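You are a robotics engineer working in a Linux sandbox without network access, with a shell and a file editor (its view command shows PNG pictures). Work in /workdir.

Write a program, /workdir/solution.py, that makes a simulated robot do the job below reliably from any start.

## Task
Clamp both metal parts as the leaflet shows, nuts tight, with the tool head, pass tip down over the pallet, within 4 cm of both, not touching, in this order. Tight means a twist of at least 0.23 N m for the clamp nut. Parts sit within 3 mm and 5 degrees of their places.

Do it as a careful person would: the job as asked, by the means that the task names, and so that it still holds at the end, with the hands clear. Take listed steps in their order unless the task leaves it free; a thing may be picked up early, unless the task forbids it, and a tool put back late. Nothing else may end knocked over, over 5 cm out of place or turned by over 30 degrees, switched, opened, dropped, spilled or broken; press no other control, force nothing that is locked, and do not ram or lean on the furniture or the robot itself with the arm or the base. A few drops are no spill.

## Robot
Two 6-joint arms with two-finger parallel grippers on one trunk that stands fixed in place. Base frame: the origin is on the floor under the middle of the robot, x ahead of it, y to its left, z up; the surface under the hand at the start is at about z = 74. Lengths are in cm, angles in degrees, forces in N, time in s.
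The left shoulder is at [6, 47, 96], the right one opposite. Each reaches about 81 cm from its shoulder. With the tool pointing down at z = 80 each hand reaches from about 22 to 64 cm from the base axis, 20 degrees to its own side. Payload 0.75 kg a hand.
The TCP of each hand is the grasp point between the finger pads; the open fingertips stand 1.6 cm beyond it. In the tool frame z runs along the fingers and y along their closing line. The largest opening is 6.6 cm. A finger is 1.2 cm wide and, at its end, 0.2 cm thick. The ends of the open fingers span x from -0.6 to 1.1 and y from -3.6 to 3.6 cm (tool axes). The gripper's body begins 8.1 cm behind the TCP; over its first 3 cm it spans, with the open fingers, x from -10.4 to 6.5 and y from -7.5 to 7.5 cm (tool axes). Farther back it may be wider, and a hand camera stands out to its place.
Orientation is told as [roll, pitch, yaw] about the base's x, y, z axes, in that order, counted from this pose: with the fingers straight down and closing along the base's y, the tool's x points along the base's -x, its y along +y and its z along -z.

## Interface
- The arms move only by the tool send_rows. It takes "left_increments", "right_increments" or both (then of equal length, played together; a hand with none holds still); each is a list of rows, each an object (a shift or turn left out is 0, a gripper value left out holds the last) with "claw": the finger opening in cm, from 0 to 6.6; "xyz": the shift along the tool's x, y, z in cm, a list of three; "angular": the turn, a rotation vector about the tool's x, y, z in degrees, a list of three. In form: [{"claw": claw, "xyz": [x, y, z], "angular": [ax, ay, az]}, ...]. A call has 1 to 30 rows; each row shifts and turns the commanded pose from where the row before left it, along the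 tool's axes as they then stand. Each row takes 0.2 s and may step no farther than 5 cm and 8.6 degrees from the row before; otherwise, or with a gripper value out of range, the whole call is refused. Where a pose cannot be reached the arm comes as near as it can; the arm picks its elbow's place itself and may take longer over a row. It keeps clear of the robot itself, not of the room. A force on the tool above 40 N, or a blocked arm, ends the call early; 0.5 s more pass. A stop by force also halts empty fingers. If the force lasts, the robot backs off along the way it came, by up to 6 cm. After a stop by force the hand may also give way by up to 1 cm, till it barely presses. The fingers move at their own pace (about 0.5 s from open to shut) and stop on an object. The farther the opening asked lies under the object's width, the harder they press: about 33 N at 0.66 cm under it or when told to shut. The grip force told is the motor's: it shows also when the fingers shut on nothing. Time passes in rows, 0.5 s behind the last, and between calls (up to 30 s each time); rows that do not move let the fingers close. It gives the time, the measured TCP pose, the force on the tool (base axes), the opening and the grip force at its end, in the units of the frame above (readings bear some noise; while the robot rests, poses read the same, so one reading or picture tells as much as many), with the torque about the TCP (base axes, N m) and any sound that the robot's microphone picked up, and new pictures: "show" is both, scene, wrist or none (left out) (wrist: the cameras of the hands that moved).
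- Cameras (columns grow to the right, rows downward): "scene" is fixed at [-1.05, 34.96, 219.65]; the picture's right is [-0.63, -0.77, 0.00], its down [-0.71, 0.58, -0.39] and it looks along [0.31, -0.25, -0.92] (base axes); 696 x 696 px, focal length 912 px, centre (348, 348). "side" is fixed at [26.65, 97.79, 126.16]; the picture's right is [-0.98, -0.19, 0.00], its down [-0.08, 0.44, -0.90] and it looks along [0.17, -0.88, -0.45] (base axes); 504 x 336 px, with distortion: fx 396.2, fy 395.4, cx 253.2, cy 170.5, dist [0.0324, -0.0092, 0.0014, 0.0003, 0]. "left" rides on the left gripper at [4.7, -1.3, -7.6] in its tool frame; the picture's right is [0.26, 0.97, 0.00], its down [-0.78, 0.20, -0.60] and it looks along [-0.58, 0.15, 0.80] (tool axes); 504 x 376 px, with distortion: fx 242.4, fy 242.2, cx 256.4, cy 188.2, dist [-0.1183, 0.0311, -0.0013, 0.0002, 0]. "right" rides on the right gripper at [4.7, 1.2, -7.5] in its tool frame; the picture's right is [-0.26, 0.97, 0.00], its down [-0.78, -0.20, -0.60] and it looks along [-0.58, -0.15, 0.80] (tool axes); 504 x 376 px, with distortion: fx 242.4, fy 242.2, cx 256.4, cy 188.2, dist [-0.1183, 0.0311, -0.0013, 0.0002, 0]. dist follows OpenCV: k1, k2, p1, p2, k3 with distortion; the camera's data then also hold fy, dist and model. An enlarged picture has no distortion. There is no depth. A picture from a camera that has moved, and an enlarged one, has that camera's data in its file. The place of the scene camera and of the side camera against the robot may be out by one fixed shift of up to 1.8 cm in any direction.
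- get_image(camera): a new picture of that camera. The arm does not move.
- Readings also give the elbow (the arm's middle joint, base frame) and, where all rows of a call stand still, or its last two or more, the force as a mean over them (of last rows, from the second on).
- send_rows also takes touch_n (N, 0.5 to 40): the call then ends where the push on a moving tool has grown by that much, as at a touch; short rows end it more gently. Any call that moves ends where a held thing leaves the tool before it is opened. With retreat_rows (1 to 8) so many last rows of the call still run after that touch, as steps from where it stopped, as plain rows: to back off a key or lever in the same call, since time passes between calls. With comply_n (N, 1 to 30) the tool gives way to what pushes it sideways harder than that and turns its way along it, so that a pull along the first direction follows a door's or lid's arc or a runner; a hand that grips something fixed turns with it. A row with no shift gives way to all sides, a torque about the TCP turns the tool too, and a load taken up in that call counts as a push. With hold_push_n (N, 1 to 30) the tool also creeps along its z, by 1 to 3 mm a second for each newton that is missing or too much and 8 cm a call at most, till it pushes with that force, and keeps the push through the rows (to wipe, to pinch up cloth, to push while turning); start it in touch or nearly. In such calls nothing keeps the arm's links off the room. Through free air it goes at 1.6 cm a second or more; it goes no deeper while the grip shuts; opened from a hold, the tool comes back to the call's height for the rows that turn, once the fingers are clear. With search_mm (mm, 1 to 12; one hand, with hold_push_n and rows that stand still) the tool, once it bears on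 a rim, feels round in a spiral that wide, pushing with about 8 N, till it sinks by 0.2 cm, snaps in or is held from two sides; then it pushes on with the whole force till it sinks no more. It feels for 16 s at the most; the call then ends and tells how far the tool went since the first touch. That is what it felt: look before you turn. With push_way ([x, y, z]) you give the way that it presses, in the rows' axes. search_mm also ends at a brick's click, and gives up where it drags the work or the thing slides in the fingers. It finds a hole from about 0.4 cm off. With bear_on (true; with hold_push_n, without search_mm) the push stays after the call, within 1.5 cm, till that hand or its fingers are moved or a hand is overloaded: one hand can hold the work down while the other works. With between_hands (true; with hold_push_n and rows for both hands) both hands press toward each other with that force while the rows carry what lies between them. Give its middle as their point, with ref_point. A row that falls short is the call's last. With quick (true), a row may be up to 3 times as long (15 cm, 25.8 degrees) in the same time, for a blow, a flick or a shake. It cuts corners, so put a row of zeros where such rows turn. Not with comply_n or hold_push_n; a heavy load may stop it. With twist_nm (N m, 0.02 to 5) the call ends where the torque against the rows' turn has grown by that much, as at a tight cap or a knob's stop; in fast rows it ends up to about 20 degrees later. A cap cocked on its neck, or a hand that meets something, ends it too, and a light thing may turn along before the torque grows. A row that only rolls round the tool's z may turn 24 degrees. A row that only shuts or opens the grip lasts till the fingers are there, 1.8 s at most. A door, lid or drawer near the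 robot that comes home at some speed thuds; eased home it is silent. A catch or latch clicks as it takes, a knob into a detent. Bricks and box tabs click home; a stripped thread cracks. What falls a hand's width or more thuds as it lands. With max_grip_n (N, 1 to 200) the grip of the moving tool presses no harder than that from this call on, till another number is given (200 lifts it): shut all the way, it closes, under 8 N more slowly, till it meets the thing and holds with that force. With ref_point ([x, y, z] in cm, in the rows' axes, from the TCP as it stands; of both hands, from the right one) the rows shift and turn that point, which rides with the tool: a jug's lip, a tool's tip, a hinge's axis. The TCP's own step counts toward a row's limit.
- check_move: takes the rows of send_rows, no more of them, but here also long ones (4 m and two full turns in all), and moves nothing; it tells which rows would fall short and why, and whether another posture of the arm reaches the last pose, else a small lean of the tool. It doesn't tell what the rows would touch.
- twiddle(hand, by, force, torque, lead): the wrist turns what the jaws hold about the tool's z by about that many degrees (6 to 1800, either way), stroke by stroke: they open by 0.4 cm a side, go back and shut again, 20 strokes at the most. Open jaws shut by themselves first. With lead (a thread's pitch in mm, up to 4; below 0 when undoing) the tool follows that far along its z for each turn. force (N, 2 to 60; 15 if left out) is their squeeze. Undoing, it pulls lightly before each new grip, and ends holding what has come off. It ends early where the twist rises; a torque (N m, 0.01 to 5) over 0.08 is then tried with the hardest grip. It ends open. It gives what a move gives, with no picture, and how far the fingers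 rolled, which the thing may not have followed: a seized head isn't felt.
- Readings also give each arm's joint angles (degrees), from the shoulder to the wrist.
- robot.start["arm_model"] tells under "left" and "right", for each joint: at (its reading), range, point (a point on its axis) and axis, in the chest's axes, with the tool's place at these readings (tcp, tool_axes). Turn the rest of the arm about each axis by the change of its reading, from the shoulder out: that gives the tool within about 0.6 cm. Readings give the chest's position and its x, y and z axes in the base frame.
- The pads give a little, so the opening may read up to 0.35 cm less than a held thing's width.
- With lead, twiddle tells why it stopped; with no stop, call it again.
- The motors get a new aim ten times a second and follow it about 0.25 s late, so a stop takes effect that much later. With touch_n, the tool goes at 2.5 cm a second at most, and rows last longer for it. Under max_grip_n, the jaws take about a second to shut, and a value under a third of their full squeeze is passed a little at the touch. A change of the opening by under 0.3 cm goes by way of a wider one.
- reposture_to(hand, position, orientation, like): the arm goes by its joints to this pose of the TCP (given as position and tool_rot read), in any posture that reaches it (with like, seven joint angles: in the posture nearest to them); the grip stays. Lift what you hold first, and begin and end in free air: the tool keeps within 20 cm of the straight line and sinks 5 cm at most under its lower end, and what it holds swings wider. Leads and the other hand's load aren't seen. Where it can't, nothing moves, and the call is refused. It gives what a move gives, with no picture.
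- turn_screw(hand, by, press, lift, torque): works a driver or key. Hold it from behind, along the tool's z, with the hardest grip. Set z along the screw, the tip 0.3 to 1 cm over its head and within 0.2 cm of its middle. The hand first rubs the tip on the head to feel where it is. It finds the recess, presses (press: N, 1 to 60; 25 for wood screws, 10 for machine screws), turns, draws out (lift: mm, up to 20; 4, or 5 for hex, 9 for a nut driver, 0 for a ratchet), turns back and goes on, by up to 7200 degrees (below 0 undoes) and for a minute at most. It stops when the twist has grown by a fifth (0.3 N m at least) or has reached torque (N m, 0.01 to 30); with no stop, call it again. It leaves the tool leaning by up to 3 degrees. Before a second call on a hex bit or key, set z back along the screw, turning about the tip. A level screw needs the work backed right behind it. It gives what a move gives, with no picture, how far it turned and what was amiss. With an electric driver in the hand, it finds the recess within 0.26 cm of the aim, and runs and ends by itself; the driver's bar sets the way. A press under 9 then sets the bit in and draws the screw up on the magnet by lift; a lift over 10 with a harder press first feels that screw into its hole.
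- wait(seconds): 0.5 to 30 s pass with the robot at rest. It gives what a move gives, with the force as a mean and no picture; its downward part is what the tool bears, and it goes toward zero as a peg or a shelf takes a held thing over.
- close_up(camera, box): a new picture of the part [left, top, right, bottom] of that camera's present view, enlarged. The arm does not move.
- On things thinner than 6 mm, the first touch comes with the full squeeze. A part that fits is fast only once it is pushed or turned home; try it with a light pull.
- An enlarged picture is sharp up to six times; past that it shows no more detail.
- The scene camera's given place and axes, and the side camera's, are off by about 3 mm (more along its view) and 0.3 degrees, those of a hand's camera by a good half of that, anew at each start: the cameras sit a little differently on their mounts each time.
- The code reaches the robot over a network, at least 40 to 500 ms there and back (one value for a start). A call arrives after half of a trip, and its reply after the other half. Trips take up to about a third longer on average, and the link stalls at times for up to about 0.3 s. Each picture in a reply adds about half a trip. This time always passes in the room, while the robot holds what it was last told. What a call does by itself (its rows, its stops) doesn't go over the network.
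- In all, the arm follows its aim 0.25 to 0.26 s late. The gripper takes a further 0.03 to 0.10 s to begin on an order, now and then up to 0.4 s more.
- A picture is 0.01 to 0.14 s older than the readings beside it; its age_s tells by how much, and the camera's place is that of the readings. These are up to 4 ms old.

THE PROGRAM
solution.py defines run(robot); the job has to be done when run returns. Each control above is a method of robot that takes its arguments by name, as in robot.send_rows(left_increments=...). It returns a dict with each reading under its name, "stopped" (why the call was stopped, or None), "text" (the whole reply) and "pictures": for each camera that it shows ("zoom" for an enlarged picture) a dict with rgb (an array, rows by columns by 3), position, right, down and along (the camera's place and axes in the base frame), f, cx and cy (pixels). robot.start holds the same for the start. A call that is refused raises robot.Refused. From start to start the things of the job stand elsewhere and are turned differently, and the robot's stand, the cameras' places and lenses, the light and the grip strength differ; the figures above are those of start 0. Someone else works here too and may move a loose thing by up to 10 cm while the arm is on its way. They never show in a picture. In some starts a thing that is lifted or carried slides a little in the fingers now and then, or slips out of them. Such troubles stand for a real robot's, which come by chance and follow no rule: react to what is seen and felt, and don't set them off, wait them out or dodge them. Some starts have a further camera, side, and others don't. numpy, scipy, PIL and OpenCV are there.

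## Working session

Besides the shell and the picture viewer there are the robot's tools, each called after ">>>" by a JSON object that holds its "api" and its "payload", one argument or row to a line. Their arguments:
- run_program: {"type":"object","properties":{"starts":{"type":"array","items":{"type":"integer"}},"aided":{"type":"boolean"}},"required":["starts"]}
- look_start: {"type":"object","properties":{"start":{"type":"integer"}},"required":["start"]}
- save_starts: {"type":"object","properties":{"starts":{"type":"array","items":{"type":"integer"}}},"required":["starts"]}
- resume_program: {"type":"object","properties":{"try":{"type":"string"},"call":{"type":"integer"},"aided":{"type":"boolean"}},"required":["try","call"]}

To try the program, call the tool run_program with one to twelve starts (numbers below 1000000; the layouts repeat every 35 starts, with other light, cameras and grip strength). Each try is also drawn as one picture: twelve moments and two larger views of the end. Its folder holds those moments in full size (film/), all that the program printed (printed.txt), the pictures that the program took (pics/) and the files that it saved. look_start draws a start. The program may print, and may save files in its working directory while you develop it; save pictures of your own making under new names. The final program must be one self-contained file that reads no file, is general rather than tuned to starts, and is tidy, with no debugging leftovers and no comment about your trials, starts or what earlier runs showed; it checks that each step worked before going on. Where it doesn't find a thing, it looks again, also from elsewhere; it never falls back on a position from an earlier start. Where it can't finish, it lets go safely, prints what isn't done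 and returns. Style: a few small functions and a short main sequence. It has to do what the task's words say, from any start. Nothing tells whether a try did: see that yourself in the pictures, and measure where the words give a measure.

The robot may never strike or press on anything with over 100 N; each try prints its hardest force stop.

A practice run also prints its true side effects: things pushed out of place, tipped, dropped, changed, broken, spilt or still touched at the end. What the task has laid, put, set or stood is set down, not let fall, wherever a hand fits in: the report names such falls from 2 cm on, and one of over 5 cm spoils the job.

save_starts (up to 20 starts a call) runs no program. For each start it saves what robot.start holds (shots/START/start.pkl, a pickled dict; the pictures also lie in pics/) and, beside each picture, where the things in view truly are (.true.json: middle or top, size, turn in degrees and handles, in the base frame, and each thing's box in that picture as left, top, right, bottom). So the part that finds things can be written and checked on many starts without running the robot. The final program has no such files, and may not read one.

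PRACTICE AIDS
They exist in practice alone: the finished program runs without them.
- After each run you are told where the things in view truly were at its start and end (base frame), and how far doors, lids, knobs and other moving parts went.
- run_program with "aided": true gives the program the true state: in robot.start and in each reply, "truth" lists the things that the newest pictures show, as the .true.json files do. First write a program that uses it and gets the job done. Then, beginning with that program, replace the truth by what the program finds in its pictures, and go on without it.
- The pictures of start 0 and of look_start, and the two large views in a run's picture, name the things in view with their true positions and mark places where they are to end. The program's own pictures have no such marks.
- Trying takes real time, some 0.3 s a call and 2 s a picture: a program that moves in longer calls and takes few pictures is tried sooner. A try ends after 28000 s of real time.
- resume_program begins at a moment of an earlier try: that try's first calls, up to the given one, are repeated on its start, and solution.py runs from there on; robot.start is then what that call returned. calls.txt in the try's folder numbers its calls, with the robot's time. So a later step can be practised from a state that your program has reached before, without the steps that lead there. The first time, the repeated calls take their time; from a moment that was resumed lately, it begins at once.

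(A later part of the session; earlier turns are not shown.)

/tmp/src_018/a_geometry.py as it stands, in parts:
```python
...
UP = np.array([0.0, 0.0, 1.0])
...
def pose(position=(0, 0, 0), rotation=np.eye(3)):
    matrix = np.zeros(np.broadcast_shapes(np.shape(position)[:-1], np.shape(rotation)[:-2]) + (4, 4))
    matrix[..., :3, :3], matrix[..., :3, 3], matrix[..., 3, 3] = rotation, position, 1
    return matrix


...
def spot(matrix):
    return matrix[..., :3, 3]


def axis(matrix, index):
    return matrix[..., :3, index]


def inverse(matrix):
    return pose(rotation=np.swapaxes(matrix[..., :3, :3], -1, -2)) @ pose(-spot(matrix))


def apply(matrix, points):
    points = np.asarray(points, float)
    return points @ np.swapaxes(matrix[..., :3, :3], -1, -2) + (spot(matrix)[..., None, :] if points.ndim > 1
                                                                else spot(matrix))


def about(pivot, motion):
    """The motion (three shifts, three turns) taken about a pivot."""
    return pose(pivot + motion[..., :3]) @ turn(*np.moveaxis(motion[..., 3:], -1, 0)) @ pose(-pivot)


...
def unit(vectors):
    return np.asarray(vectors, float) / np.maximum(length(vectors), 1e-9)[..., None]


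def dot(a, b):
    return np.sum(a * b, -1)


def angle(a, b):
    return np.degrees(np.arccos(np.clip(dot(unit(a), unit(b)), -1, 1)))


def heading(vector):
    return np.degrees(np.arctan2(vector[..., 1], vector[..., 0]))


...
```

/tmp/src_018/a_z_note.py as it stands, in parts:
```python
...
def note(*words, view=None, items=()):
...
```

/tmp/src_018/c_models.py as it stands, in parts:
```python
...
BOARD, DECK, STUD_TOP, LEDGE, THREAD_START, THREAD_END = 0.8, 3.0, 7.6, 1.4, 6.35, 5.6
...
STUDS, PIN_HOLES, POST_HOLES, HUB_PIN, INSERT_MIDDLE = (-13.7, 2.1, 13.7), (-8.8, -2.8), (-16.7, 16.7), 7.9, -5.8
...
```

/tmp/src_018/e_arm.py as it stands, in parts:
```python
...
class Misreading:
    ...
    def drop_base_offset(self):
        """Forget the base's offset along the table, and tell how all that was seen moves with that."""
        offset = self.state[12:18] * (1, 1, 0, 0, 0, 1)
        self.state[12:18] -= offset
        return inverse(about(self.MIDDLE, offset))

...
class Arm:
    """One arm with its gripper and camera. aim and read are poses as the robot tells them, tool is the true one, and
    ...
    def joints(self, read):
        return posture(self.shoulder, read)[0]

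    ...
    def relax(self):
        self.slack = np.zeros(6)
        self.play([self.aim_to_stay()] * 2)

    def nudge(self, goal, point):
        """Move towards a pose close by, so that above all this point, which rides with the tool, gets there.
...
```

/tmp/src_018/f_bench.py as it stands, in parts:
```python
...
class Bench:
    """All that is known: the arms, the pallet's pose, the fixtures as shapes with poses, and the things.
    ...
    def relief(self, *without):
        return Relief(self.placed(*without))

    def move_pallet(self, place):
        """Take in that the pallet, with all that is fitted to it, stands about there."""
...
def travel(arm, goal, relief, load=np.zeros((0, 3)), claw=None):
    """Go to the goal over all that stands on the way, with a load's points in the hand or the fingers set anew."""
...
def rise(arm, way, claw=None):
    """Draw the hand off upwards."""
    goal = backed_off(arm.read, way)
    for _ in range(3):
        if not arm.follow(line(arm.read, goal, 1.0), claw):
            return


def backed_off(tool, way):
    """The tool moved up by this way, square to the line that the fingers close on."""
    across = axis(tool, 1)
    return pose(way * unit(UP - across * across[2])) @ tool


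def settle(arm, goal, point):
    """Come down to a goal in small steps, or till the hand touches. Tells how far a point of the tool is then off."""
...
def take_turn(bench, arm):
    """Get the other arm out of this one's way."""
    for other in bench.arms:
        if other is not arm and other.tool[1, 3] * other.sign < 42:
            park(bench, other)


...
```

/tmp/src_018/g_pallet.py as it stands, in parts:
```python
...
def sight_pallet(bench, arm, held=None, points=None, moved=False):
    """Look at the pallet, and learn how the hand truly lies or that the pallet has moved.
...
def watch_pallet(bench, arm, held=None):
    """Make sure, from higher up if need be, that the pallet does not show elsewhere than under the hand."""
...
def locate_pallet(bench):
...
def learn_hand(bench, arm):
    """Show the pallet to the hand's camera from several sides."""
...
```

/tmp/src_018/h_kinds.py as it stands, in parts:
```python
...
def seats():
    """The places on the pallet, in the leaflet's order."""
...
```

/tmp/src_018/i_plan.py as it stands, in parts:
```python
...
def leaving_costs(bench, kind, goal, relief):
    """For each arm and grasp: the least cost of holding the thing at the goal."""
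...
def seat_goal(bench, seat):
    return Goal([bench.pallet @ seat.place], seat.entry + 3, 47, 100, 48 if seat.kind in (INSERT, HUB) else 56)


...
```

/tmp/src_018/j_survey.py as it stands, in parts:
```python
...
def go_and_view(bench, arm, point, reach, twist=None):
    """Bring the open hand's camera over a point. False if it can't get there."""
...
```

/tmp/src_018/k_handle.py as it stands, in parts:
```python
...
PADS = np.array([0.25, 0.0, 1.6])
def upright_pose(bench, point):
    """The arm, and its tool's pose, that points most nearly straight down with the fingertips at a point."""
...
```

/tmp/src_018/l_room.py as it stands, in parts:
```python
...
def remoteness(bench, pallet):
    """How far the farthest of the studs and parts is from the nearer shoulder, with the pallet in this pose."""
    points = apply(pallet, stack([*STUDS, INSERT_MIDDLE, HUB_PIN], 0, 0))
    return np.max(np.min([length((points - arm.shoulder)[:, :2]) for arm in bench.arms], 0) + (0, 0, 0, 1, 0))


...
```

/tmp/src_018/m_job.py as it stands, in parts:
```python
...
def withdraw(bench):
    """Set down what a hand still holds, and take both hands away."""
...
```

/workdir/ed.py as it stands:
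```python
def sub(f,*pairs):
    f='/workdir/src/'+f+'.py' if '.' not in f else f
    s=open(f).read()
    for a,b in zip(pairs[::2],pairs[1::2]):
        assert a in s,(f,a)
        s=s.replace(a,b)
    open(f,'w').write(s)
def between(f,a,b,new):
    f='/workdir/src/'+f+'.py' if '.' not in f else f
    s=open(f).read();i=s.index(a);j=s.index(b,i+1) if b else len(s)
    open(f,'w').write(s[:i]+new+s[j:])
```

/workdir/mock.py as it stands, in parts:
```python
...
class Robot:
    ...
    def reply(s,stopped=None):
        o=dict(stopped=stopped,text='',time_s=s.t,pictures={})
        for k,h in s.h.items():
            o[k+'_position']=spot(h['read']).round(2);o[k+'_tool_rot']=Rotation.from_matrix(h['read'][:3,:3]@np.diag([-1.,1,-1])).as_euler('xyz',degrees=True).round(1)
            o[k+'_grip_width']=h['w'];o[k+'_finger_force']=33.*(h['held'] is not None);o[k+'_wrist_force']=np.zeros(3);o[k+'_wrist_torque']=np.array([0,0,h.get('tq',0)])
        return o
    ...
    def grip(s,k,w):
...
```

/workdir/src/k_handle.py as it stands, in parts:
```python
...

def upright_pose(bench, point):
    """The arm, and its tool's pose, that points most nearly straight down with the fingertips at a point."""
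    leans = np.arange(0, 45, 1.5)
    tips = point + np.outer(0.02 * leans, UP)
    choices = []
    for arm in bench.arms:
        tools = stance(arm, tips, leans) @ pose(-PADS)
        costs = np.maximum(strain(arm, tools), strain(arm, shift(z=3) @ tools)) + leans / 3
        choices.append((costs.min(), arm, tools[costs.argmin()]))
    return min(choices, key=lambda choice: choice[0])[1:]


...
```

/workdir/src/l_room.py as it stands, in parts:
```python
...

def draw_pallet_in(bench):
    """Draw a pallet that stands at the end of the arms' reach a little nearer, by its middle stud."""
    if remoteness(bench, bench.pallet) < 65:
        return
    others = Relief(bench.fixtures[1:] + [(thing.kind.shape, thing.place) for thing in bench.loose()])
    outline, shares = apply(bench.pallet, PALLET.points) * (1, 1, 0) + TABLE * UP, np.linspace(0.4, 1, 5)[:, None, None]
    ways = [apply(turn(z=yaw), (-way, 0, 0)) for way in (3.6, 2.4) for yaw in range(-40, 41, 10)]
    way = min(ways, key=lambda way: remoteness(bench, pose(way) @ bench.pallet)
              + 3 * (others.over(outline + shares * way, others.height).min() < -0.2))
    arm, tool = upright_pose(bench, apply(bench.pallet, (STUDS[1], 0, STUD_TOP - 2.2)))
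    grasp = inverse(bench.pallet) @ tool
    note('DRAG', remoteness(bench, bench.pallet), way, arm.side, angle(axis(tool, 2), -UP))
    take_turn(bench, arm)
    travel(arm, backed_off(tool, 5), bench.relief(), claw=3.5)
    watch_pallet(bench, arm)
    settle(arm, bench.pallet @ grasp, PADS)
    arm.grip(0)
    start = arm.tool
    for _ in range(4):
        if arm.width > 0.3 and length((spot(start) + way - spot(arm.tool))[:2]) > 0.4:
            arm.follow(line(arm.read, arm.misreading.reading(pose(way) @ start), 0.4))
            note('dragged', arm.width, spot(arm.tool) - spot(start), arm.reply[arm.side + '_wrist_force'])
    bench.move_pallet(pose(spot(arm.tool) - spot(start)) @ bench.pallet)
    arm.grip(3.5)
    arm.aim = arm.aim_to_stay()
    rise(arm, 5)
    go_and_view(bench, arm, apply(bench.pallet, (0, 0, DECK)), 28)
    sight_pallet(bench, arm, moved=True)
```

```bash
cd /workdir; cat src/e_arm.py
```

```text
# ---------------------------------------------------------------- arms

UPPER_ARM, FOREARM, WRIST, CRANK = 30.59, 30.0, 19.97, 11.3
LIMITS = np.array([[-170, 170], [-100, 69.2], [34, 165], [-120, 120], [10, 122], [-171, 171]])
MOUNTS = {'left': pose((4.712, -1.251, -7.471)) @ turn(-31.168, -23.956, 72.464),
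          'right': pose((4.727, 1.252, -7.599)) @ turn(-25.667, -33.353, 100.806)}
OPEN, TRUNK, SPAN = 6.6, 18.8, 59.4


def tool_at(shoulder, joints):
    """The tool's pose. The joints: waist, shoulder, elbow, forearm roll, wrist pitch, twist."""
    waist, lift, bend, roll, pitch, twist = np.moveaxis(joints, -1, 0)
    elbow = pose(shoulder) @ turn(z=waist) @ turn(y=lift + CRANK - 90) @ shift(x=UPPER_ARM) @ turn(y=bend - CRANK)
    return elbow @ shift(x=FOREARM) @ turn(x=roll) @ turn(y=pitch) @ shift(x=WRIST) @ turn(x=twist) @ turn(y=90)


def posture(shoulder, tool):
    """The joints' angles, axes and places for a pose of the tool; beyond its reach the elbow is straight."""
    x, y, z = (axis(tool, k) for k in range(3))
    wrist = spot(tool) - WRIST * z
    arm = wrist - shoulder
    span = length(arm)
    slope = np.arcsin(arm[..., 2] / span)
    upper, fore = (np.arccos(np.clip((a * a + span * span - b * b) / (2 * a * span), -1, 1))
                   for a, b in ((UPPER_ARM, FOREARM), (FOREARM, UPPER_ARM)))
    out = unit(arm * (1, 1, 0))
    side = np.cross(UP, out)
    forearm = out * np.cos(fore - slope)[..., None] - UP * np.sin(fore - slope)[..., None]
    joints = stack(heading(arm), 90 - CRANK - np.degrees(slope + upper), np.degrees(upper + fore) + CRANK,
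                   np.degrees(np.arctan2(dot(z, side), -dot(z, np.cross(forearm, side)))), angle(z, forearm),
                   np.degrees(np.arctan2(dot(forearm, y), -dot(forearm, x))))
    axes = stack(UP, side, side, forearm, unit(np.cross(forearm, z)), z)
    return joints, axes, stack(shoulder, shoulder, wrist - FOREARM * forearm, wrist, wrist, wrist)


def effort(joints, weight):
    """The shoulder's load, with this weight in the hand, as a share of what its motor surely lifts."""
    elbow = UPPER_ARM * np.sin(np.radians(joints[..., 1] + CRANK))
    wrist = elbow + FOREARM * np.sin(np.radians(joints[..., 1] + joints[..., 2]))
    tool = tool_at(0 * UP, joints * (0, 1, 1, 1, 1, 1))[..., 0, 3]
    return (0.32 * elbow + 0.33 * wrist + (0.2 + 0.042 * weight) * tool) / 44.5


def steering(shoulder, read, motion, point, weights, limits):
    """The change of the joints, within limits, that comes nearest to a small motion, with weights on how far the
    point is then off. The shoulder only goes down."""
    _, axes, pivots = posture(shoulder, read)
    slopes = np.vstack([np.radians(np.cross(axes, point[:, None] - pivots, axis=0)), axes])
    wanted, weights = np.r_[apply(motion, point) - point, turn_of(motion)], np.r_[weights, 1, 1, 1]
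    bounds = np.multiply(limits, (-1, 0, -1, -1, -1, -1)) - 1e-6, limits
    return lsq_linear(weights[:, None] * slopes, weights * wanted, bounds, method='bvls').x


def read_pose(reply, side):
    rotation = Rotation.from_euler('xyz', reply[side + '_tool_rot'], degrees=True).as_matrix()
    return pose(reply[side + '_position'], rotation @ np.diag([-1.0, 1.0, -1.0]))


class Misreading:
    """How the hand truly lies against its reading. A Kalman filter learns it from views of the pallet.

    Its state: turns about the joints' axes at the tool, offsets of the joints, of the base and of the tool,
    and a rest that holds only near the pose of the last view.
    """
    SPREAD = np.array([1, 1.5, 1.5, 3.5, 1.5, 1.5] + [0.3] * 6 + [2, 2, 0.4, 0.4, 0.4, 3]
                      + [0.15] * 3 + [0.3] * 3 + [0.15] * 3 + [0.4] * 3)
    MIDDLE = np.array([45.0, 0.0, 80.0])

    def __init__(self, shoulder):
        self.shoulder, self.last = shoulder, np.eye(4)
        self.state, self.doubt = np.zeros(30), np.diag(self.SPREAD ** 2)

    def nearness(self, read):
        return np.exp(-distance(read, self.last) / 25 - turn_between(read, self.last) / 90)

    def slopes(self, read, nearness):
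        _, axes, points = posture(self.shoulder, read)
        swing = np.radians(np.cross(axes, spot(read)[..., None] - points, axis=-2))
        own, none = read[..., :3, :3], 0 * read[..., :3, :3]
        same = none + np.eye(3)
        lever = np.radians(np.cross(same, (spot(read) - self.MIDDLE)[..., None], axis=-2))
        near = same * np.asarray(nearness)[..., None, None]
        return np.block([[0 * axes, swing, same, lever, own, none, near, none],
                         [axes, axes, none, same, none, own, none, near]])

    def true(self, read):
        return about(spot(read), self.slopes(read, self.nearness(read)) @ self.state) @ read

    def reading(self, true, rounds=3):
        read = true
        for _ in range(rounds):
            read = read @ inverse(self.true(read)) @ true
        return read

    def spread(self, read):
        """How unsure the true pose is: three shifts and three turns."""
        nearness = self.nearness(read)
        slopes = self.slopes(read, nearness)
        return np.sqrt(np.diag(slopes @ self.doubt @ slopes.T) + (1 - nearness ** 2) * self.SPREAD[24:] ** 2)

    def drop_base_offset(self):
        """Forget the base's offset along the table, and tell how all that was seen moves with that."""
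        offset = self.state[12:18] * (1, 1, 0, 0, 0, 1)
        self.state[12:18] -= offset
        return inverse(about(self.MIDDLE, offset))

    def learn(self, read, true, information, pivot):
        """Take in that the hand truly lay there; the information is about its motion round the pivot."""
        keep = np.r_[np.ones(24), np.full(6, self.nearness(read))]
        self.state, self.last = self.state * keep, read
        self.doubt = self.doubt * np.outer(keep, keep) + np.diag((1 - keep ** 2) * self.SPREAD ** 2)
        believed = self.true(read)
        miss = np.r_[spot(true) - spot(believed), turn_of(true @ inverse(believed))]
        carry = np.eye(6)
        carry[:3, 3:] = np.radians(np.cross(np.eye(3), pivot - spot(believed))).T
        noise = np.linalg.inv(carry.T @ information @ carry + 1e-3 * np.eye(6)) + np.diag([0.02] * 3 + [0.06] * 3) ** 2
        slopes = self.slopes(read, 1.0)
        gain = self.doubt @ slopes.T @ np.linalg.inv(slopes @ self.doubt @ slopes.T + noise)
        self.state, self.doubt = self.state + gain @ miss, self.doubt - gain @ slopes @ self.doubt


class Arm:
    """One arm with its gripper and camera. aim and read are poses as the robot tells them, tool is the true one, and
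    weight is that of the thing in the hand."""

    def __init__(self, robot, side):
        self.robot, self.side = robot, side
        self.sign = 1 if side == 'left' else -1
        self.shoulder = np.array([6.0, 47.0 * self.sign, 96.0])
        self.misreading, self.mount = Misreading(self.shoulder), MOUNTS[side]
        self.lens = robot.start['pictures'][side]
        self.weight = 0.0
        self.take(robot.start)
        self.aim, self.slack = self.read, np.zeros(6)
        self.told_mount = inverse(self.read) @ camera_of(self.lens)

    def take(self, reply):
        self.reply, self.read = reply, read_pose(reply, self.side)
        self.width, self.squeeze = reply[self.side + '_grip_width'], reply[self.side + '_finger_force']
        if self.width < 1 or self.squeeze < 10:
            self.weight = 0.0

    @property
    def tool(self):
        return self.misreading.true(self.read)

    def joints(self, read):
        return posture(self.shoulder, read)[0]

    def lag(self, joints, slack):
        """How far the joints trail their aims; slack runs from -1 to 1 with the way they last moved."""
        load = length((spot(tool_at(self.shoulder, joints)) - self.shoulder)[..., :2])[..., None] / 20 - 1.55
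        bias = np.array([0, 0, 0.1, 0, -0.1, 0]) + load * np.array([0, -0.55, 0, 0, 0, 0])
        band = np.array([0.17, 0.8, 0.35, 0.08, 0.15, 0.08]) + load * np.array([0, 0.3, 0, 0, 0, 0])
        return bias + slack * band + self.weight * (slack * (0, 0.06, 0, 0, 0, 0) - np.array([0, 0.14, 0.06, 0, 0.03, 0]))

    def send(self, rows, aim, **options):
        """Send rows that end at this aim. Tells why the arm did not get there, if it did not."""
        self.take(self.robot.send_rows(**{self.side + '_increments': rows}, **options))
        stopped = self.reply['stopped'] or ('out of reach' if 'out of reach' in self.reply['text'] else None)
        note('STOP', self.side, stopped[:110], spot(self.read)) if stopped else None
        self.aim, self.slack = (self.read, np.zeros(6)) if stopped else (aim, self.slack)
        return stopped

    def play(self, aims, claw=None):
        """Send the arm through these aims, with the fingers set anew at the outset if an opening is given."""
        steps = []
        for before, after in zip([self.aim, *aims], aims):
            count = int(max(distance(before, after) / 4.8, turn_between(before, after) / 8.3)) + 1
            steps.extend(blend(before, after, np.arange(1, count + 1) / count))
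        for first in range(0, len(steps), 30):
            batch = np.array(steps[first:first + 30])
            moves = inverse(np.array([self.aim, *batch[:-1]])) @ batch
            rows = [{'xyz': spot(move).tolist(), 'angular': turn_of(move).tolist()} for move in moves]
            if claw is not None:
                rows[0]['claw'] = float(np.clip(claw, 0, OPEN))
            stopped = self.send(rows, batch[-1])
            if stopped:
                return stopped
        return None

    def stretched(self, joints):
        """Whether the friction of shoulder and elbow, where they turn opposite ways, would read as a collision."""
        return joints[2] < 54 + 6 * self.weight

    def stairs(self, joints):
        """The joints' path, on which a stretched arm turns shoulder and elbow by turns, first the one that lifts."""
        for before, after in zip(joints, joints[1:]):
            change = (after - before)[1:3]
            if change.prod() >= 0 or not self.stretched(np.minimum(before, after)):
                yield after
                continue
            steps = np.linspace(before, after, int(np.min(np.abs(change) / (2.2, 4.4))) + 2)
            for start, end in zip(steps, steps[1:]):
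                corner = (start + end) / 2
                lift = np.abs(end - start)[1:3] / 2
                yield corner - (0, *lift, 0, -lift.sum() * np.cos(np.radians(corner[3])), 0)
                yield end

    def spared(self, path):
        """The joints along a path of readings, with elbow and wrist standing in for a shoulder too laden to lift."""
        joints = self.joints(np.array([self.read, *path]))
        for before, after, goal in zip(joints, joints[1:], path):
            if after[1] < before[1] and effort(before, self.weight) > 1:
                start = tool_at(self.shoulder, before)
                after[:] = before + steering(self.shoulder, start, goal @ inverse(start), spot(start), (6, 6, 10),
                                             (6, 0, 8, 8, 10, 10))
        return joints

    def can_spare(self, path):
        """Whether the hand keeps close to a path while the shoulder is spared."""
        return (self.spared(path)[1:] - self.joints(np.array(path)))[:, 1].max() < 5

    def follow(self, path, claw=None, spare=True):
        """Move through free air along a path of readings, leading each joint by its friction."""
        joints = self.spared(path) if spare else self.joints(np.array([self.read, *path]))
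        joints[1:, 2] = np.maximum(joints[1:, 2], LIMITS[2, 0] - 6)
        marks, before, aims = joints[0], joints[0], []
        for now in self.stairs(joints):
            moved = np.abs(now - marks) > 0.07
            slack, marks = np.where(moved, np.sign(now - marks), self.slack), np.where(moved, now, marks)
            if slack[1] * slack[2] < 0 and self.stretched(now):
                busy, idle = (1, 2) if abs(now - before)[1] > abs(now - before)[2] else (2, 1)
                self.slack[idle] = slack[idle] = 0.3 * slack[busy]
                aims += [before + self.lag(before, self.slack)] * 2
            self.slack, before = slack, now
            aims.append(now + self.lag(now, slack))
        stopped = self.play(tool_at(self.shoulder, np.array(aims + aims[-1:])), claw)
        if not stopped:
            self.aim = self.aim_to_stay()
        return stopped

    def aim_to_stay(self):
        """The aim that goes with the present reading while nothing touches the hand."""
        joints = self.joints(self.read)
        return tool_at(self.shoulder, joints + self.lag(joints, self.slack))

    def push(self):
        """How far the hand is held up over its aim; each cm makes about 5 N."""
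        return self.aim_to_stay()[2, 3] - self.aim[2, 3]

    def twisting(self):
        """The torque, in N m, that the hand puts on what it turns clockwise."""
        return -dot(self.reply[self.side + '_wrist_torque'], axis(self.read, 2))

    def relax(self):
        self.slack = np.zeros(6)
        self.play([self.aim_to_stay()] * 2)

    def nudge(self, goal, point):
        """Move towards a pose close by, so that above all this point, which rides with the tool, gets there.

        The wrist does it, with the shoulder for the way down, as a joint that turns back first has to take up its
        play. The elbow is kept taut against a push from below.
        """
        joints = self.joints(self.read)
        limits = (0, 2, 0, 2, 2, 4) if joints[4] > 30 else (2, 2, 0, 4, 2, 6)
        change = steering(self.shoulder, self.read, goal @ inverse(self.tool), point, (30, 30, 12), limits)
        slack = np.where(np.abs(change) > 0.05, np.sign(change), self.slack)
        slack[1:3] = 1
        change += self.lag(joints, slack) - self.lag(joints, self.slack)
        self.slack = slack
        return self.play([tool_at(self.shoulder, self.joints(self.aim) + change)] * 2)

    def grip(self, width):
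        self.play([self.aim] * 3, width)

    def roll(self, twist, step=23.5, claw=None, **options):
        """Turn the last joint to this angle, once the fingers have got to their opening if one is given."""
        degrees = twist - self.joints(self.aim)[5]
        count = int(abs(degrees) / step) + 1
        rows = [{'claw': claw}] * (claw is not None) + [{'angular': [0, 0, degrees / count]}] * count
        return self.send(rows + [{'xyz': [0, 0, 0]}] * 2, self.aim @ turn(z=degrees), **options)

    def swing(self, start, end, step=3.5):
        """Readings on the way that the joints take from one pose to another, the height changing evenly."""
        joints = self.joints(np.array([start, end]))
        shares = np.linspace(0, 1, 41)
        poses = tool_at(self.shoulder, joints[0] + np.outer(shares, joints[1] - joints[0]))
        pace = max(distance(poses[:-1], poses[1:]).max() / step, turn_between(poses[:-1], poses[1:]).max() / 7.5)
        count = int(40 * pace) + 1
        shares = np.arange(1, count + 1) / count
        poses = tool_at(self.shoulder, joints[0] + np.outer(shares, joints[1] - joints[0]))
        poses[:, 2, 3] = start[2, 3] + shares * (end[2, 3] - start[2, 3])
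        return poses

    def look(self, points=None, blockers=()):
        """A picture that these points fill, or the whole view."""
        size = np.array(self.lens['rgb'].shape[1::-1], float)
        low, high = np.zeros(2), size
        if points is not None:
            local = apply(inverse(self.tool @ self.mount), points)
            flat = local[:, :2] / np.maximum(local[:, 2:], 1)
            flat *= 1 + self.lens['dist'][0] * np.minimum(dot(flat, flat), 1)[:, None]
            pixels = np.clip(flat * self.lens['f'] + (self.lens['cx'], self.lens['cy']), 0, size)
            half = size / 2 * np.clip(np.max(np.ptp(pixels, axis=0) / size), 0.2, 1)
            low = np.clip((pixels.min(0) + pixels.max(0)) / 2 - half, 0, size - 2 * half)
            high = low + 2 * half
        picture = self.robot.close_up(camera=self.side, box=[int(c) for c in (*low, *high)])['pictures']['zoom']
        self.read = camera_of(picture) @ inverse(self.told_mount)
        return View(picture, self.tool @ self.mount, [(hand_shape(self.width), self.tool, 0.1), *blockers])
```

```bash
cd /workdir; cat ed.py; cat src/g_pallet.py | sed -n '1,127p'; grep -n "class Kind" -A42 src/h_kinds.py; grep -n "class Thing" -A28 src/h_kinds.py
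```

```text
def sub(f,*pairs):
    f='/workdir/src/'+f+'.py' if '.' not in f else f
    s=open(f).read()
    for a,b in zip(pairs[::2],pairs[1::2]):
        assert a in s,(f,a)
        s=s.replace(a,b)
    open(f,'w').write(s)
def between(f,a,b,new):
    f='/workdir/src/'+f+'.py' if '.' not in f else f
    s=open(f).read();i=s.index(a);j=s.index(b,i+1) if b else len(s)
    open(f,'w').write(s[:i]+new+s[j:])


# ---------------------------------------------------------------- finding the pallet and learning the hands

def fit_hand(arm):
    """Learn from a picture of the open fingers how the camera sits on the gripper."""
    shape = hand_shape(arm.width)
    view = arm.look(apply(arm.tool, [(0, -4.6, 1.6), (0, 4.6, 1.6), (2, 0, -1)]))
    view.camera, view.blockers = arm.mount, []
    best = max((fit(shape, moved_in_view(view, np.eye(4), pixels, False), [view], [0.3] * 3 + [0.05] * 3, view.eye,
                    (8, 8, 6, 6, 4, 3, 2, 2, 1.5)) for _, pixels in best_shifts(shape, np.eye(4), view, 24, 3)),
               key=lambda found: found.support)
    if best.support > 0.6:
        arm.mount = inverse(best.place) @ arm.mount
    return best.support > 0.6


def fit_roughly_known(shape, place, view, spread, reach, reaches=REACHES):
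    """Fit a shape that may show up to reach pixels from where it is expected."""
    seen = view.edges(shape, place)[0]
    if len(seen) < 12:
        return Fit(place, 0.0, 0)
    starts = [pixels for _, pixels in best_shifts(shape, place, view, reach, 2)] if reach else [np.zeros(2)]
    middle = pose(apply(place, seen.mean(0)))
    fits = [fit(shape, moved_in_view(view, middle, pixels) @ inverse(middle) @ place, [view], spread, spot(middle), reaches)
            for pixels in starts]
    best = max(fits, key=lambda found: found.support)
    best.pivot = spot(middle)
    return best


def find_pallet(view):
    """The pallet's pose as this view tells it, from its pale deck; None unless its edges agree."""
    grid = stack(np.arange(20, 60, 0.5)[:, None], np.arange(-45, 45, 0.5)[None], TABLE + DECK)
    pale, seen = view.chart(np.log(view.rgb[..., ::2].min(-1).astype(np.float32) + 10), grid)
    if seen.sum() < 2000:
        return None
    signs = seen * np.tanh((pale - np.percentile(pale[seen], 40) - 0.4) / 0.15)
    place = find_slabs(signs, grid, (38.4, 13), range(0, 180, 3))[0][1] @ shift(z=-DECK)
    worse, better = sorted((fit_roughly_known(PALLET, place @ turn(z=yaw), view, [1.5] * 3 + [3] * 3, 14)
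                            for yaw in (0, 180)), key=lambda found: found.support)
    clear = better.support > max(0.6, worse.support + 0.05) and better.count > 250
    return better.place if clear else None


def seek_pallet(view, place):
    """Fit the pallet where it may have been pushed or turned from a pose."""
    shifts = shift(*np.mgrid[-9:9.1:0.3, -9:9.1:0.3, :1].reshape(3, -1))
    starts = sorted((best_move(PALLET, place @ turn(z=yaw), view, shifts) for yaw in range(-14, 15, 2)),
                    key=lambda start: -start[0])
    return max((fit_roughly_known(PALLET, start, view, [1, 1, 0.5, 1, 1, 3], 8) for _, start in starts[:4]),
               key=lambda found: found.support)


def sight_pallet(bench, arm, held=None, points=None, moved=False):
    """Look at the pallet, and learn how the hand truly lies or that the pallet has moved.

    True if it is seen, None if it is out of sight, and False if it should show and doesn't.
    """
    view = arm.look(points, [blocker for blocker in bench.blockers(0.15) if blocker[0] is not PALLET]
                    + ([] if held is None else [(held.kind.shape, arm.tool @ held.grip, 0.25)]))
    spread, depth = arm.misreading.spread(arm.read), view.eye[2] - TABLE - DECK
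    off, turned = spread[:3].max(), spread[3:].max()
    off += depth * np.radians(turned)
    found = max((fit_roughly_known(PALLET, bench.pallet, view, [2 * off] * 3 + [2 * turned] * 3, reach)
                 for reach in (0, np.clip(2.5 * off * view.f / depth, 8, 48))), key=lambda found: found.support)
    if found.count < (40 if found.support > 0.75 else 60):
        note('pallet hidden', found.support, found.count, view=view, items=[(PALLET, found.place)])
        return None
    if moved or found.support < 0.62 and points is None:
        sought = seek_pallet(view, bench.pallet)
        found = sought if sought.count > 100 and sought.support > found.support else found
    note('pallet', arm.side, found.support, found.count, spot(found.place) - spot(bench.pallet), turn_of(found.place @ inverse(bench.pallet)), view=view, items=[(PALLET, found.place)])
    if found.support < 0.62 or distance(found.place, bench.pallet) > 14:
        return False
    motion = found.place @ inverse(bench.pallet)
    slid, swung = length((apply(motion, found.pivot) - found.pivot)[:2]), abs(turn_of(motion)[2])
    if moved or slid > 0.4 + 2 * off or swung > 1 + 2 * turned:
        if found.count < 150:
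            return False
        note('PALLET MOVED', off, turned)
        bench.move_pallet(found.place)
    arm.misreading.learn(arm.read, bench.pallet @ inverse(found.place) @ arm.tool, found.information, found.pivot)
    return True


def watch_pallet(bench, arm, held=None):
    """Make sure, from higher up if need be, that the pallet does not show elsewhere than under the hand."""
    before = bench.pallet
    for _ in range(3):
        if sight_pallet(bench, arm, held) is not False:
            if distance(before, bench.pallet) + turn_between(before, bench.pallet) / 4 > 1.5:
                raise Failed('the pallet has moved')
            return
        note('UNSEEN wide')
        rise(arm, 4)
    raise Failed('the pallet is not to be seen')


def locate_pallet(bench):
    for arm, x in itertools.product(bench.arms, (42, 35, 50)):
        take_turn(bench, arm)
        goal = viewpoint(arm, (x, 0, TABLE + DECK), 38, bench.relief(), twist=-40 * arm.sign)
        if goal is None:
            continue
        travel(arm, goal, bench.relief())
        place = find_pallet(arm.look())
        if place is not None:
            bench.move_pallet(place)
            return arm
    raise Failed('the pallet is not to be seen')


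def learn_hand(bench, arm):
    """Show the pallet to the hand's camera from several sides."""
    take_turn(bench, arm)
    middle, along = apply(bench.pallet, (0, 0, DECK)), axis(bench.pallet, 0) * np.sign(axis(bench.pallet, 0)[1])
    hand_known, sightings = False, 0
    for out, reach, twist, lean in ((6, 34, -40, 0), (12, 28, 45, -10), (10, 26, -110, 10), (2, 26, -15, 30),
                                    (12, 22, 0, 0)):
        goal = viewpoint(arm, middle + out * arm.sign * along, reach, bench.relief(), twist * arm.sign, lean)
        if goal is not None:
            travel(arm, goal, bench.relief(), claw=OPEN)
            hand_known = hand_known or fit_hand(arm)
            sightings += bool(hand_known and sight_pallet(bench, arm))
    if sightings < 2:
        raise Failed(f'the {arm.side} camera does not make out the pallet')
12:class Kind:
13-    """A kind of loose thing: its shape, the turns that leave it the same, how it can rest and be held, its weight.
14-
15-    A hold is a frame between the fingers, the width along its y, and how far the fingertips reach past it;
16-    the best come first. Each gives a grasp for each lean. A grasp may begin aslant, as the fingers square it.
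17-    """
18-
19-    def __init__(self, name, shape, symmetries, rests, holds, leans, weight=0.0):
20-        self.name, self.shape, self.symmetries, self.weight = name, shape, symmetries, weight
21-        self.round = len(symmetries) >= len(SPINS)
22-        self.points = np.vstack([shape.points, shape.extent()])[::3]
23-        low, high = shape.extent().min(0), shape.extent().max(0)
24-        self.middle, self.radius = (low + high) / 2, length(shape.extent() - (low + high) / 2).max()
25-        self.core = self.middle + 0.6 * (self.points - self.middle)
26-        self.rests = [self.resting(turn(y=tilt)) for tilt in rests]
27-        grasps = [(hold @ turn(y=180 + lean) @ turn(z=flip) @ shift(-PINCH[0], 0, bite - 1.6), width, rank ** 0.7)
28-                  for rank, (hold, width, bite) in enumerate(holds) for lean in leans
29-                  for flip in ((0,) if len(symmetries) > 1 else (0, 180))]
30-        grasps = [grasp for grasp in grasps if all(self.fits(grasp[0] @ shift(x), grasp[1] + 0.15) for x in (-0.1, 0.1))]
31-        self.grasps, self.widths, ranks = (np.array(part) for part in zip(*grasps))
32-        fitting = [[self.fits(grasp @ slanted, width + 1) for slanted in SLANTED] for grasp, width, _ in grasps]
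33-        self.costs = np.where(fitting, ranks[:, None] + (SLANTS / 10) ** 2, np.inf)
34-
35-    def fits(self, grasp, opening):
36-        return self.shape.gap(apply(grasp, np.vstack([finger_points(opening), body_points(opening)]))).min() > 0
37-
38-    def yaws(self, rest):
39-        """The headings, in steps, that make a difference to it as it rests like that."""
40-        if self.round and abs(rest[2, 2]) > 0.9:
41-            return [0]
42-        return range(0, 180 if len(self.symmetries) in (2, 2 * len(SPINS)) else 360, 15)
43-
44-    def lies(self, fallen):
45-        """The poses in which it may lie at the origin."""
46-        return np.array([turn(z=yaw) @ rest for rest in self.rests_after(fallen) for yaw in self.yaws(rest)])
47-
48-    def rests_after(self, fallen):
49-        return self.rests
50-
51-    def twins(self, place):
52-        """This pose and those that look much like it."""
53-        return [place]
54-
110:class Thing:
111-    """A thing of the job, how well and how often it was made out, and for a strap whether its bevel has shown.
112-
113-    While it is held it has no place but a grip, its pose in the hand, with the fingers' width and the pose that it
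114-    was taken from.
115-    """
116-    kind: Kind
117-    place: np.ndarray
118-    likeness: float = 1.0
119-    fitted: bool = False
120-    looks: int = 0
121-    bevel_seen: bool = False
122-    grip: np.ndarray = None
123-    width: float = None
124-    source: np.ndarray = None
125-
126-    @property
127-    def middle(self):
128-        return apply(self.place, self.kind.middle)
129-
130-
131-@dataclass(eq=False)
132-class Seat:
133-    """Where a thing belongs, in the pallet's frame, and how far above that it first meets its hole or pin."""
134-    kind: Kind
135-    place: np.ndarray
136-    entry: float
137-
138-
```

```bash
cd /workdir; grep -n "^STUDS\|STUD_TOP\|INSERT_MIDDLE" src/c_models.py | head -5; python3 - <<'E'
from ed import *
between('l_room','def draw_pallet_in',None,'''def draw_end_in(bench, stud):
    """Pinch a stud and draw it nearer with waist and wrist; the friction of the other joints would read as a collision."""
    way = 3.6 * axis(bench.pallet, 1) * -np.sign(bench.pallet[0, 1])
    arm, tool = upright_pose(bench, apply(bench.pallet, (stud, 0, STUD_TOP - 2.2)), 12)
    grasp = inverse(bench.pallet) @ tool
    note('DRAG', remoteness(bench, bench.pallet), way, arm.side, angle(axis(tool, 2), -UP))
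    take_turn(bench, arm)
    travel(arm, backed_off(tool, 5), bench.relief(), claw=3.5)
    watch_pallet(bench, arm)
    settle(arm, bench.pallet @ grasp, PADS)
    arm.grip(0)
    start = point = apply(arm.tool, PADS)
    for _ in range(20):
        if arm.width < 0.3 or dot(start + way - point, unit(way)) < 0.3:
            break
        stopped = arm.nudge(pose(0.7 * unit(start + way - point)) @ arm.tool, point, (1.5, 0, 0, 0, 2, 2))
        point = apply(arm.tool, PADS)
        note('dragged', arm.width, point - start, arm.reply[arm.side + '_wrist_force'], arm.joints(arm.aim) - arm.joints(arm.read))
        if stopped:
            break
    arm.relax()
    bench.move_pallet(about(apply(bench.pallet, (-stud, 0, 0)), np.r_[0, 0, 0, np.degrees(
        np.cross(axis(bench.pallet, 0), point - start) / (2 * stud))]) @ bench.pallet)
    arm.grip(3.5)
    rise(arm, 5)
    go_and_view(bench, arm, apply(bench.pallet, (stud / 3, 0, DECK)), 30)
    sight_pallet(bench, arm, moved=True)


def draw_pallet_in(bench):
    """Walk a pallet that stands at the end of the arms' reach a little nearer, one end at a time."""
    for stud in STUDS[::2]:
        if remoteness(bench, bench.pallet) > 65:
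            draw_end_in(bench, stud)
''')
sub('e_arm','def nudge(self, goal, point):','def nudge(self, goal, point, limits=None):',
 "limits = (0, 2, 0, 2, 2, 4) if joints[4] > 30 else (2, 2, 0, 4, 2, 6)","limits = limits or ((0, 2, 0, 2, 2, 4) if joints[4] > 30 else (2, 2, 0, 4, 2, 6))")
sub('k_handle','def upright_pose(bench, point):','def upright_pose(bench, point, least_lean=0):','leans = np.arange(0, 45, 1.5)','leans = np.arange(least_lean, 45, 1.5)')
E
cat > exp/drag.py <<'E'
@guarded
def run(robot):
    bench=Bench([Arm(robot,'left'),Arm(robot,'right')])
    first=locate_pallet(bench);learn_hand(bench,first);bench.move_pallet(first.misreading.drop_base_offset()@bench.pallet)
    learn_hand(bench,[a for a in bench.arms if a is not first][0])
    note('P',spot(bench.pallet),heading(axis(bench.pallet,0)),remoteness(bench,bench.pallet))
    draw_pallet_in(bench)
    note('P',spot(bench.pallet),heading(axis(bench.pallet,0)),remoteness(bench,bench.pallet))
    for seat in seats(): note('SEAT',seat.kind.name,leaving_costs(bench,seat.kind,seat_goal(bench,seat),bench.relief()).min())
    withdraw(bench)
E
python3 build.py exp/drag.py; timeout 300 python3 mock.py 26; cut -c1-200 /tmp/mock26/log.txt | tail -n 45
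```

```text
5:BOARD, DECK, STUD_TOP, LEDGE, THREAD_START, THREAD_END = 0.8, 3.0, 7.6, 1.4, 6.35, 5.6
7:STUDS, PIN_HOLES, POST_HOLES, HUB_PIN, INSERT_MIDDLE = (-13.7, 2.1, 13.7), (-8.8, -2.8), (-16.7, 16.7), 7.9, -5.8
20:        shape.cone(0.39, DECK, 0.39, STUD_TOP - 0.15, x).ring(0.3, STUD_TOP, x)
2598 lines
time 110 [('dowel p', 21.8, 3.9, 0.6), ('dowel p', 25.0, 4.5, 0.8), ('tread i', 33.6, 2.6, 0.8), ('hub bla', 42.2, -14.9, 0.5), ('heel po', 17.6, 11.0, 2.6), ('heel po', 51.7, -4.4, 0.0), ('long st', -24.6, 13.0, 0.8), ('long st', -27.6, 3.6, 1.2), ('short s', 1.4, 11.3, 0.0), ('clamp n', -46.2, 4.3, 0.0), ('clamp n', -46.3, -4.4, 0.0), ('clamp n', -35.1, 4.9, 0.8), ('tool he', -36.3, 1.3, 3.1)]
[6 9s] pallet left 0.78 659 [ 0.62 -0.37  0.30] [-2.74  3.17 -0.39] #1
[10 25s] pallet left 0.80 684 [ 0.21 -0.08  0.11] [-0.31 -0.20  0.15] #2
[13 39s] pallet left 0.75 305 [0.15 0.02 0.05] [-0.20 -0.43  0.09] #3
[15 42s] pallet left 0.80 593 [ 0.06  0.11 -0.10] [0.06 0.02 0.31] #4
[17 44s] pallet left 0.79 356 [ 0.11 -0.10 -0.00] [-0.05  0.10 -0.05] #5
[21 53s] pallet right 0.74 557 [-2.20  1.27  0.03] [ 2.98  5.62 -2.33] #6
[23 57s] pallet right 0.76 613 [ 0.17 -0.00 -0.16] [ 0.25 -0.73 -0.14] #7
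[27 73s] pallet right 0.84 278 [-0.03 -0.05  0.04] [-0.20 -0.40 -0.09] #8
[29 79s] pallet right 0.77 627 [-0.10  0.06 -0.08] [0.15 0.55 0.03] #9
[31 81s] pallet right 0.82 330 [ 0.13  0.02 -0.02] [ 0.02 -0.07 -0.05] #10
[31 81s] P [56.98  0.38 74.00] 92.73 67.60
[31 81s] DRAG 67.60 [-3.60 -0.17  0.00] right 15.00
[33 86s] pallet right 0.74 328 [ 0.01  0.01 -0.05] [-0.23 -0.07 -0.06] #11
[36 91s] settled [-0.00  0.02  0.00] [-0.05  0.13 -0.04] 
[38 93s] dragged 0.48 [-0.69 -0.06 -0.13] [0.00 0.00 0.00] [0.15 0.41 0.47 0.15 0.04 0.04]
[39 94s] dragged 0.48 [-1.39 -0.09 -0.23] [0.00 0.00 0.00] [ 0.15  0.34  0.62  0.12 -0.13  0.10]
[40 95s] dragged 0.48 [-2.06 -0.13 -0.32] [0.00 0.00 0.00] [0.16 0.40 0.48 0.10 0.05 0.10]
[41 96s] dragged 0.48 [-2.74 -0.16 -0.38] [0.00 0.00 0.00] [ 0.17  0.37  0.57  0.07 -0.05  0.08]
[42 97s] dragged 0.48 [-3.37 -0.19 -0.43] [0.00 0.00 0.00] [ 0.15  0.39  0.51  0.14 -0.01  0.03]
[47 106s] pallet right 0.80 415 [-2.42 -0.54 -0.10] [-0.07 -0.62  6.88] #12
[47 106s] PALLET MOVED 0.35 0.41
[47 106s] P [52.87 -0.13 74.00] 92.56 64.93
[47 106s] SEAT dowel pin 0.71
[47 106s] SEAT dowel pin 1.11
[47 106s] SEAT tread insert 4.02
[47 106s] SEAT hub blank 0.62
[47 106s] SEAT heel post 0.20
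[47 106s] SEAT heel post 0.15
[47 106s] SEAT long strap 0.29
[47 106s] SEAT short strap 1.39
[47 106s] SEAT long strap 0.16
[47 106s] SEAT clamp nut 0.25
[47 106s] SEAT clamp nut 1.22
[47 106s] SEAT clamp nut 0.13
[48 110s] cpu 6.74
```

>>> {"api": "run_program", "payload": {
  "starts": [26,24]
}}

```text
start 26: the program ran to its end; ended at 119 s after 63 calls; force stops 0; side effects: none; picture: runs/019_start26/film.png
truly, at the start (base frame, cm): pallet middle [56.9, 0.5, 77.8], turned 92.0 degrees; dowel pin middle [48.2, 20.4, 74.6], turned -177.0 degrees; dowel pin middle [47.4, 24.8, 76.1], turned 162.0 degrees; tread insert middle [49.0, 33.5, 76.7], turned 95.0 degrees; hub blank middle [66.2, 42.7, 76.4], turned 124.0 degrees; heel post middle [41.2, 17.2, 75.3], turned -97.0 degrees; heel post middle [55.4, 51.8, 75.3], turned -113.0 degrees; long strap middle [40.1, -24.8, 75.4], turned -17.0 degrees; long strap middle [49.6, -27.4, 75.8], turned -26.0 degrees; short strap middle [41.4, 1.0, 74.6], turned 108.0 degrees; clamp nut middle [50.1, -46.3, 75.3], turned 162.0 degrees; clamp nut middle [58.8, -46.1, 75.3], turned 108.0 degrees; clamp nut middle [49.1, -35.2, 76.1], turned -58.0 degrees; tool head middle [59.8, -34.8, 77.1], turned -78.0 degrees; clamp board middle [48.5, -32.5, 77.3], turned -90.0 degrees
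truly, at the end (base frame, cm): pallet middle [55.2, 0.3, 77.8], turned 88.0 degrees; dowel pin middle [48.2, 20.4, 74.6], turned -177.0 degrees; dowel pin middle [47.4, 24.8, 76.1], turned 162.0 degrees; tread insert middle [49.0, 33.5, 76.7], turned 95.0 degrees; hub blank middle [66.2, 42.7, 76.4], turned 124.0 degrees; heel post middle [41.2, 17.2, 75.3], turned -97.0 degrees; heel post middle [55.4, 51.8, 75.3], turned -113.0 degrees; long strap middle [40.1, -24.8, 75.4], turned -17.0 degrees; long strap middle [49.6, -27.4, 75.8], turned -26.0 degrees; short strap middle [41.4, 1.0, 74.6], turned 108.0 degrees; clamp nut middle [50.1, -46.3, 75.3], turned 162.0 degrees; clamp nut middle [58.8, -46.1, 75.3], turned 108.0 degrees; clamp nut middle [49.1, -35.2, 76.1], turned -58.0 degrees; tool head middle [59.8, -34.8, 77.1], turned -78.0 degrees; workpiece board middle [49.5, 32.6, 75.0], turned -87.0 degrees; clamp board middle [48.5, -32.5, 77.3], turned -90.0 degrees

start 24: the program ran to its end; ended at 116 s after 52 calls; force stops 0; side effects: none; picture: runs/019_start24/film.png
truly, at the start (base frame, cm): pallet middle [49.7, -5.4, 77.8], turned -103.0 degrees; dowel pin middle [33.1, 34.8, 76.1], turned 68.0 degrees; dowel pin middle [31.1, -4.3, 75.3], turned -139.0 degrees; tread insert middle [42.3, 39.8, 76.5], turned 65.0 degrees; hub blank middle [59.5, 22.4, 76.6], turned 12.0 degrees; heel post middle [61.2, 32.2, 75.3], turned 148.0 degrees; heel post middle [35.8, 29.3, 76.1], turned 37.0 degrees; long strap middle [30.8, -35.4, 75.7], turned -123.0 degrees; long strap middle [33.2, -49.7, 75.1], turned 84.0 degrees; short strap middle [44.9, -49.3, 75.1], turned 83.0 degrees; clamp nut middle [40.0, -41.5, 76.1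], turned 60.0 degrees; clamp nut middle [56.9, -45.8, 76.1], turned 164.0 degrees; clamp nut middle [49.9, -51.0, 75.3], turned -90.0 degrees; tool head middle [34.2, -9.6, 76.3], turned -9.0 degrees; workpiece board middle [43.5, 27.5, 75.0], turned -90.0 degrees; clamp board middle [43.5, -37.5, 77.3], turned -90.0 degrees
truly, at the end (base frame, cm): pallet middle [48.3, -4.8, 77.8], turned -98.0 degrees; dowel pin middle [33.1, 34.8, 76.1], turned 68.0 degrees; dowel pin middle [31.1, -4.3, 75.3], turned -139.0 degrees; tread insert middle [42.3, 39.8, 76.5], turned 65.0 degrees; hub blank middle [59.5, 22.4, 76.6], turned 12.0 degrees; heel post middle [61.2, 32.2, 75.3], turned 148.0 degrees; heel post middle [35.8, 29.3, 76.1], turned 37.0 degrees; long strap middle [30.8, -35.4, 75.7], turned -123.0 degrees; long strap middle [33.2, -49.7, 75.1], turned 84.0 degrees; short strap middle [44.9, -49.3, 75.1], turned 83.0 degrees; clamp nut middle [40.0, -41.5, 76.1], turned 60.0 degrees; clamp nut middle [56.9, -45.8, 76.1], turned 164.0 degrees; clamp nut middle [49.9, -51.0, 75.3], turned -90.0 degrees; tool head middle [34.2, -9.6, 76.3], turned -9.0 degrees; clamp board middle [43.5, -37.5, 77.3], turned -90.0 degrees; workpiece board middle [43.5, 27.5, 75.0], turned -90.0 degrees
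```

```bash
cd /workdir; sed -n '11,$p' runs/019_start26/log.txt | cut -c1-190; sed -n '11,$p' runs/019_start24/log.txt | cut -c1-190 | head -22
```

```text
[26 50s] P [56.74  0.49 74.00] 92.15 67.37
[26 50s] DRAG 67.37 [-3.60 -0.14  0.00] right 15.00
[28 54s] pallet right 0.86 321 [0.01 0.01 0.01] [-0.01 -0.07 -0.01] #11
[31 59s] settled [-0.01  0.02  0.11] [0.33 0.52 0.09] 
[33 62s] dragged 0.74 [-0.02 -0.03  0.02] [10.9, 5.3, 1.3] [ 0.43  1.03 -0.79  0.17  2.43  0.44]
[34 63s] dragged 0.74 [-0.48 -0.26 -0.03] [10.8, 2.8, 0.2] [ 0.66  1.03 -0.70  0.38  2.55 -0.07]
[35 64s] dragged 0.74 [-1.06 -0.38 -0.01] [6.7, -0.7, 0.7] [ 0.79  1.01 -0.40  0.50  2.21  0.25]
[36 65s] dragged 0.74 [-1.18 -0.40 -0.02] [27.5, 11.8, 0.4] [ 1.14  1.00 -0.36  0.55  3.34  0.24]
[37 66s] dragged 0.74 [-2.06 -0.54 -0.01] [19.5, 5.1, 1.7] [ 1.21  1.16 -0.46  0.57  2.63  0.35]
[38 67s] dragged 0.74 [-2.72 -0.60 -0.00] [7.7, -3.5, 1.3] [ 1.38  1.15 -0.29  0.63  2.11  0.16]
[39 68s] dragged 0.70 [-3.05 -0.67  0.01] [10.6, -3.4, 1.4] [ 1.76  1.10 -0.12  0.89  1.95  0.54]
[40 69s] dragged 0.00 [-4.53 -0.21 -0.29] [2.5, -0.1, 1.8] [ 1.31  0.94 -0.30  0.64  0.17 -0.04]
[41 70s] STOP right stopped in row 1 (right hand): the held thing left the tool; the commanded pose is now the measured one [ 52.42 -12.75  80.39]
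[45 80s] pallet right 0.87 593 [ 0.80 -0.46  0.01] [ 0.02 -0.11  4.58] #12
[45 80s] PALLET MOVED 0.35 0.41
[45 80s] DRAG 66.65 [-3.60  0.17  0.00] left 12.00
[48 93s] pallet left 0.84 291 [0.03 0.15 0.04] [-0.04 -0.12  0.11] #13
[52 98s] settled [ 0.10 -0.02 -0.18] [ 0.74 -0.37 -0.02] 
[54 101s] dragged 0.74 [-0.03  0.01  0.02] [-0.6, 2.5, -1.2] [-0.46 -0.15  1.06 -0.06  0.81 -0.14]
[55 102s] dragged 0.74 [-0.49  0.16  0.02] [11.0, -5.1, 0.2] [-0.61 -0.09  1.13 -0.24  0.97 -0.03]
[56 103s] dragged 0.74 [-0.68  0.24  0.01] [31.9, -16.6, 1.1] [-0.95 -0.11  1.24 -0.16  1.84 -0.17]
[57 104s] STOP left stopped in row 2 (left hand): the held thing left the tool; the commanded pose is now the measured one [53.62 13.96 80.85]
[57 104s] dragged 0.00 [-2.65  0.16 -0.50] [-15.7, 9.9, -0.3] [0.00 0.00 0.00 0.00 0.00 0.00]
[62 111s] pallet left 0.85 586 [1.14 0.06 0.05] [ 0.07 -0.41 -4.93] #14
[62 111s] PALLET MOVED 0.36 0.41
[62 111s] P [55.09  0.20 74.00] 87.86 66.45
[62 111s] SEAT dowel pin 0.93
[62 111s] SEAT dowel pin 1.41
[62 111s] SEAT tread insert 5.65
[62 111s] SEAT hub blank 1.00
[62 111s] SEAT heel post 0.34
[62 111s] SEAT heel post 0.32
[62 111s] SEAT long strap 0.46
[62 111s] SEAT short strap 2.32
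[62 111s] SEAT long strap 0.46
[62 111s] SEAT clamp nut 0.31
[62 111s] SEAT clamp nut 1.38
[62 111s] SEAT clamp nut 0.26
[63 119s] cpu 7.97
[29 70s] P [49.52 -5.74 74.00] -103.33 65.91
[29 70s] DRAG 65.91 [-3.50  0.83 -0.00] left 12.00
[33 83s] pallet left 0.77 295 [-0.01 -0.09  0.04] [-0.11 -0.01  0.05] #11
[37 89s] settled [-0.00  0.08 -0.06] [0.27 0.22 0.25] 
[39 92s] dragged 0.74 [-0.09  0.02  0.01] [-5.5, 8.2, -0.1] [-0.50 -0.10  1.03 -0.35  0.63  0.20]
[40 93s] dragged 0.74 [-0.46  0.17 -0.01] [14.0, -6.6, 0.2] [-0.62 -0.05  1.03 -0.56  1.22  0.28]
[41 94s] dragged 0.74 [-0.76  0.30 -0.04] [19.2, -9.5, 2.1] [-0.84 -0.07  1.15 -0.57  1.86  0.36]
[42 95s] dragged 0.74 [-1.43  0.61 -0.07] [11.6, -3.4, 1.2] [-0.99 -0.02  1.18 -0.52  1.48  0.09]
[43 96s] dragged 0.74 [-1.90  0.80 -0.11] [15.0, -4.5, -0.3] [-1.16 -0.03  1.25 -0.69  1.61  0.27]
[44 97s] dragged 0.55 [-2.74  1.23 -0.12] [-2.7, 11.4, -0.3] [-1.32  0.04  1.26 -0.82  0.51  0.32]
[45 98s] dragged 0.55 [-2.75  1.22 -0.11] [15.6, 0.2, 1.6] [-1.85  0.01  1.33 -1.10  1.09  0.49]
[46 99s] dragged 0.55 [-3.14  1.31 -0.10] [10.5, 5.0, 1.2] [-2.14 -0.08  1.56 -1.52  0.56  0.21]
[51 108s] pallet left 0.86 529 [0.31 0.19 0.01] [ 0.04 -0.10 -2.22] #12
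[51 108s] PALLET MOVED 0.36 0.41
[51 108s] P [48.18 -5.26 74.00] -98.53 64.38
[51 108s] SEAT dowel pin 0.51
[51 108s] SEAT dowel pin 1.07
[51 108s] SEAT tread insert 4.19
[51 108s] SEAT hub blank 0.01
[51 108s] SEAT heel post 0.24
[51 108s] SEAT heel post 0.15
[51 108s] SEAT long strap 0.38
```

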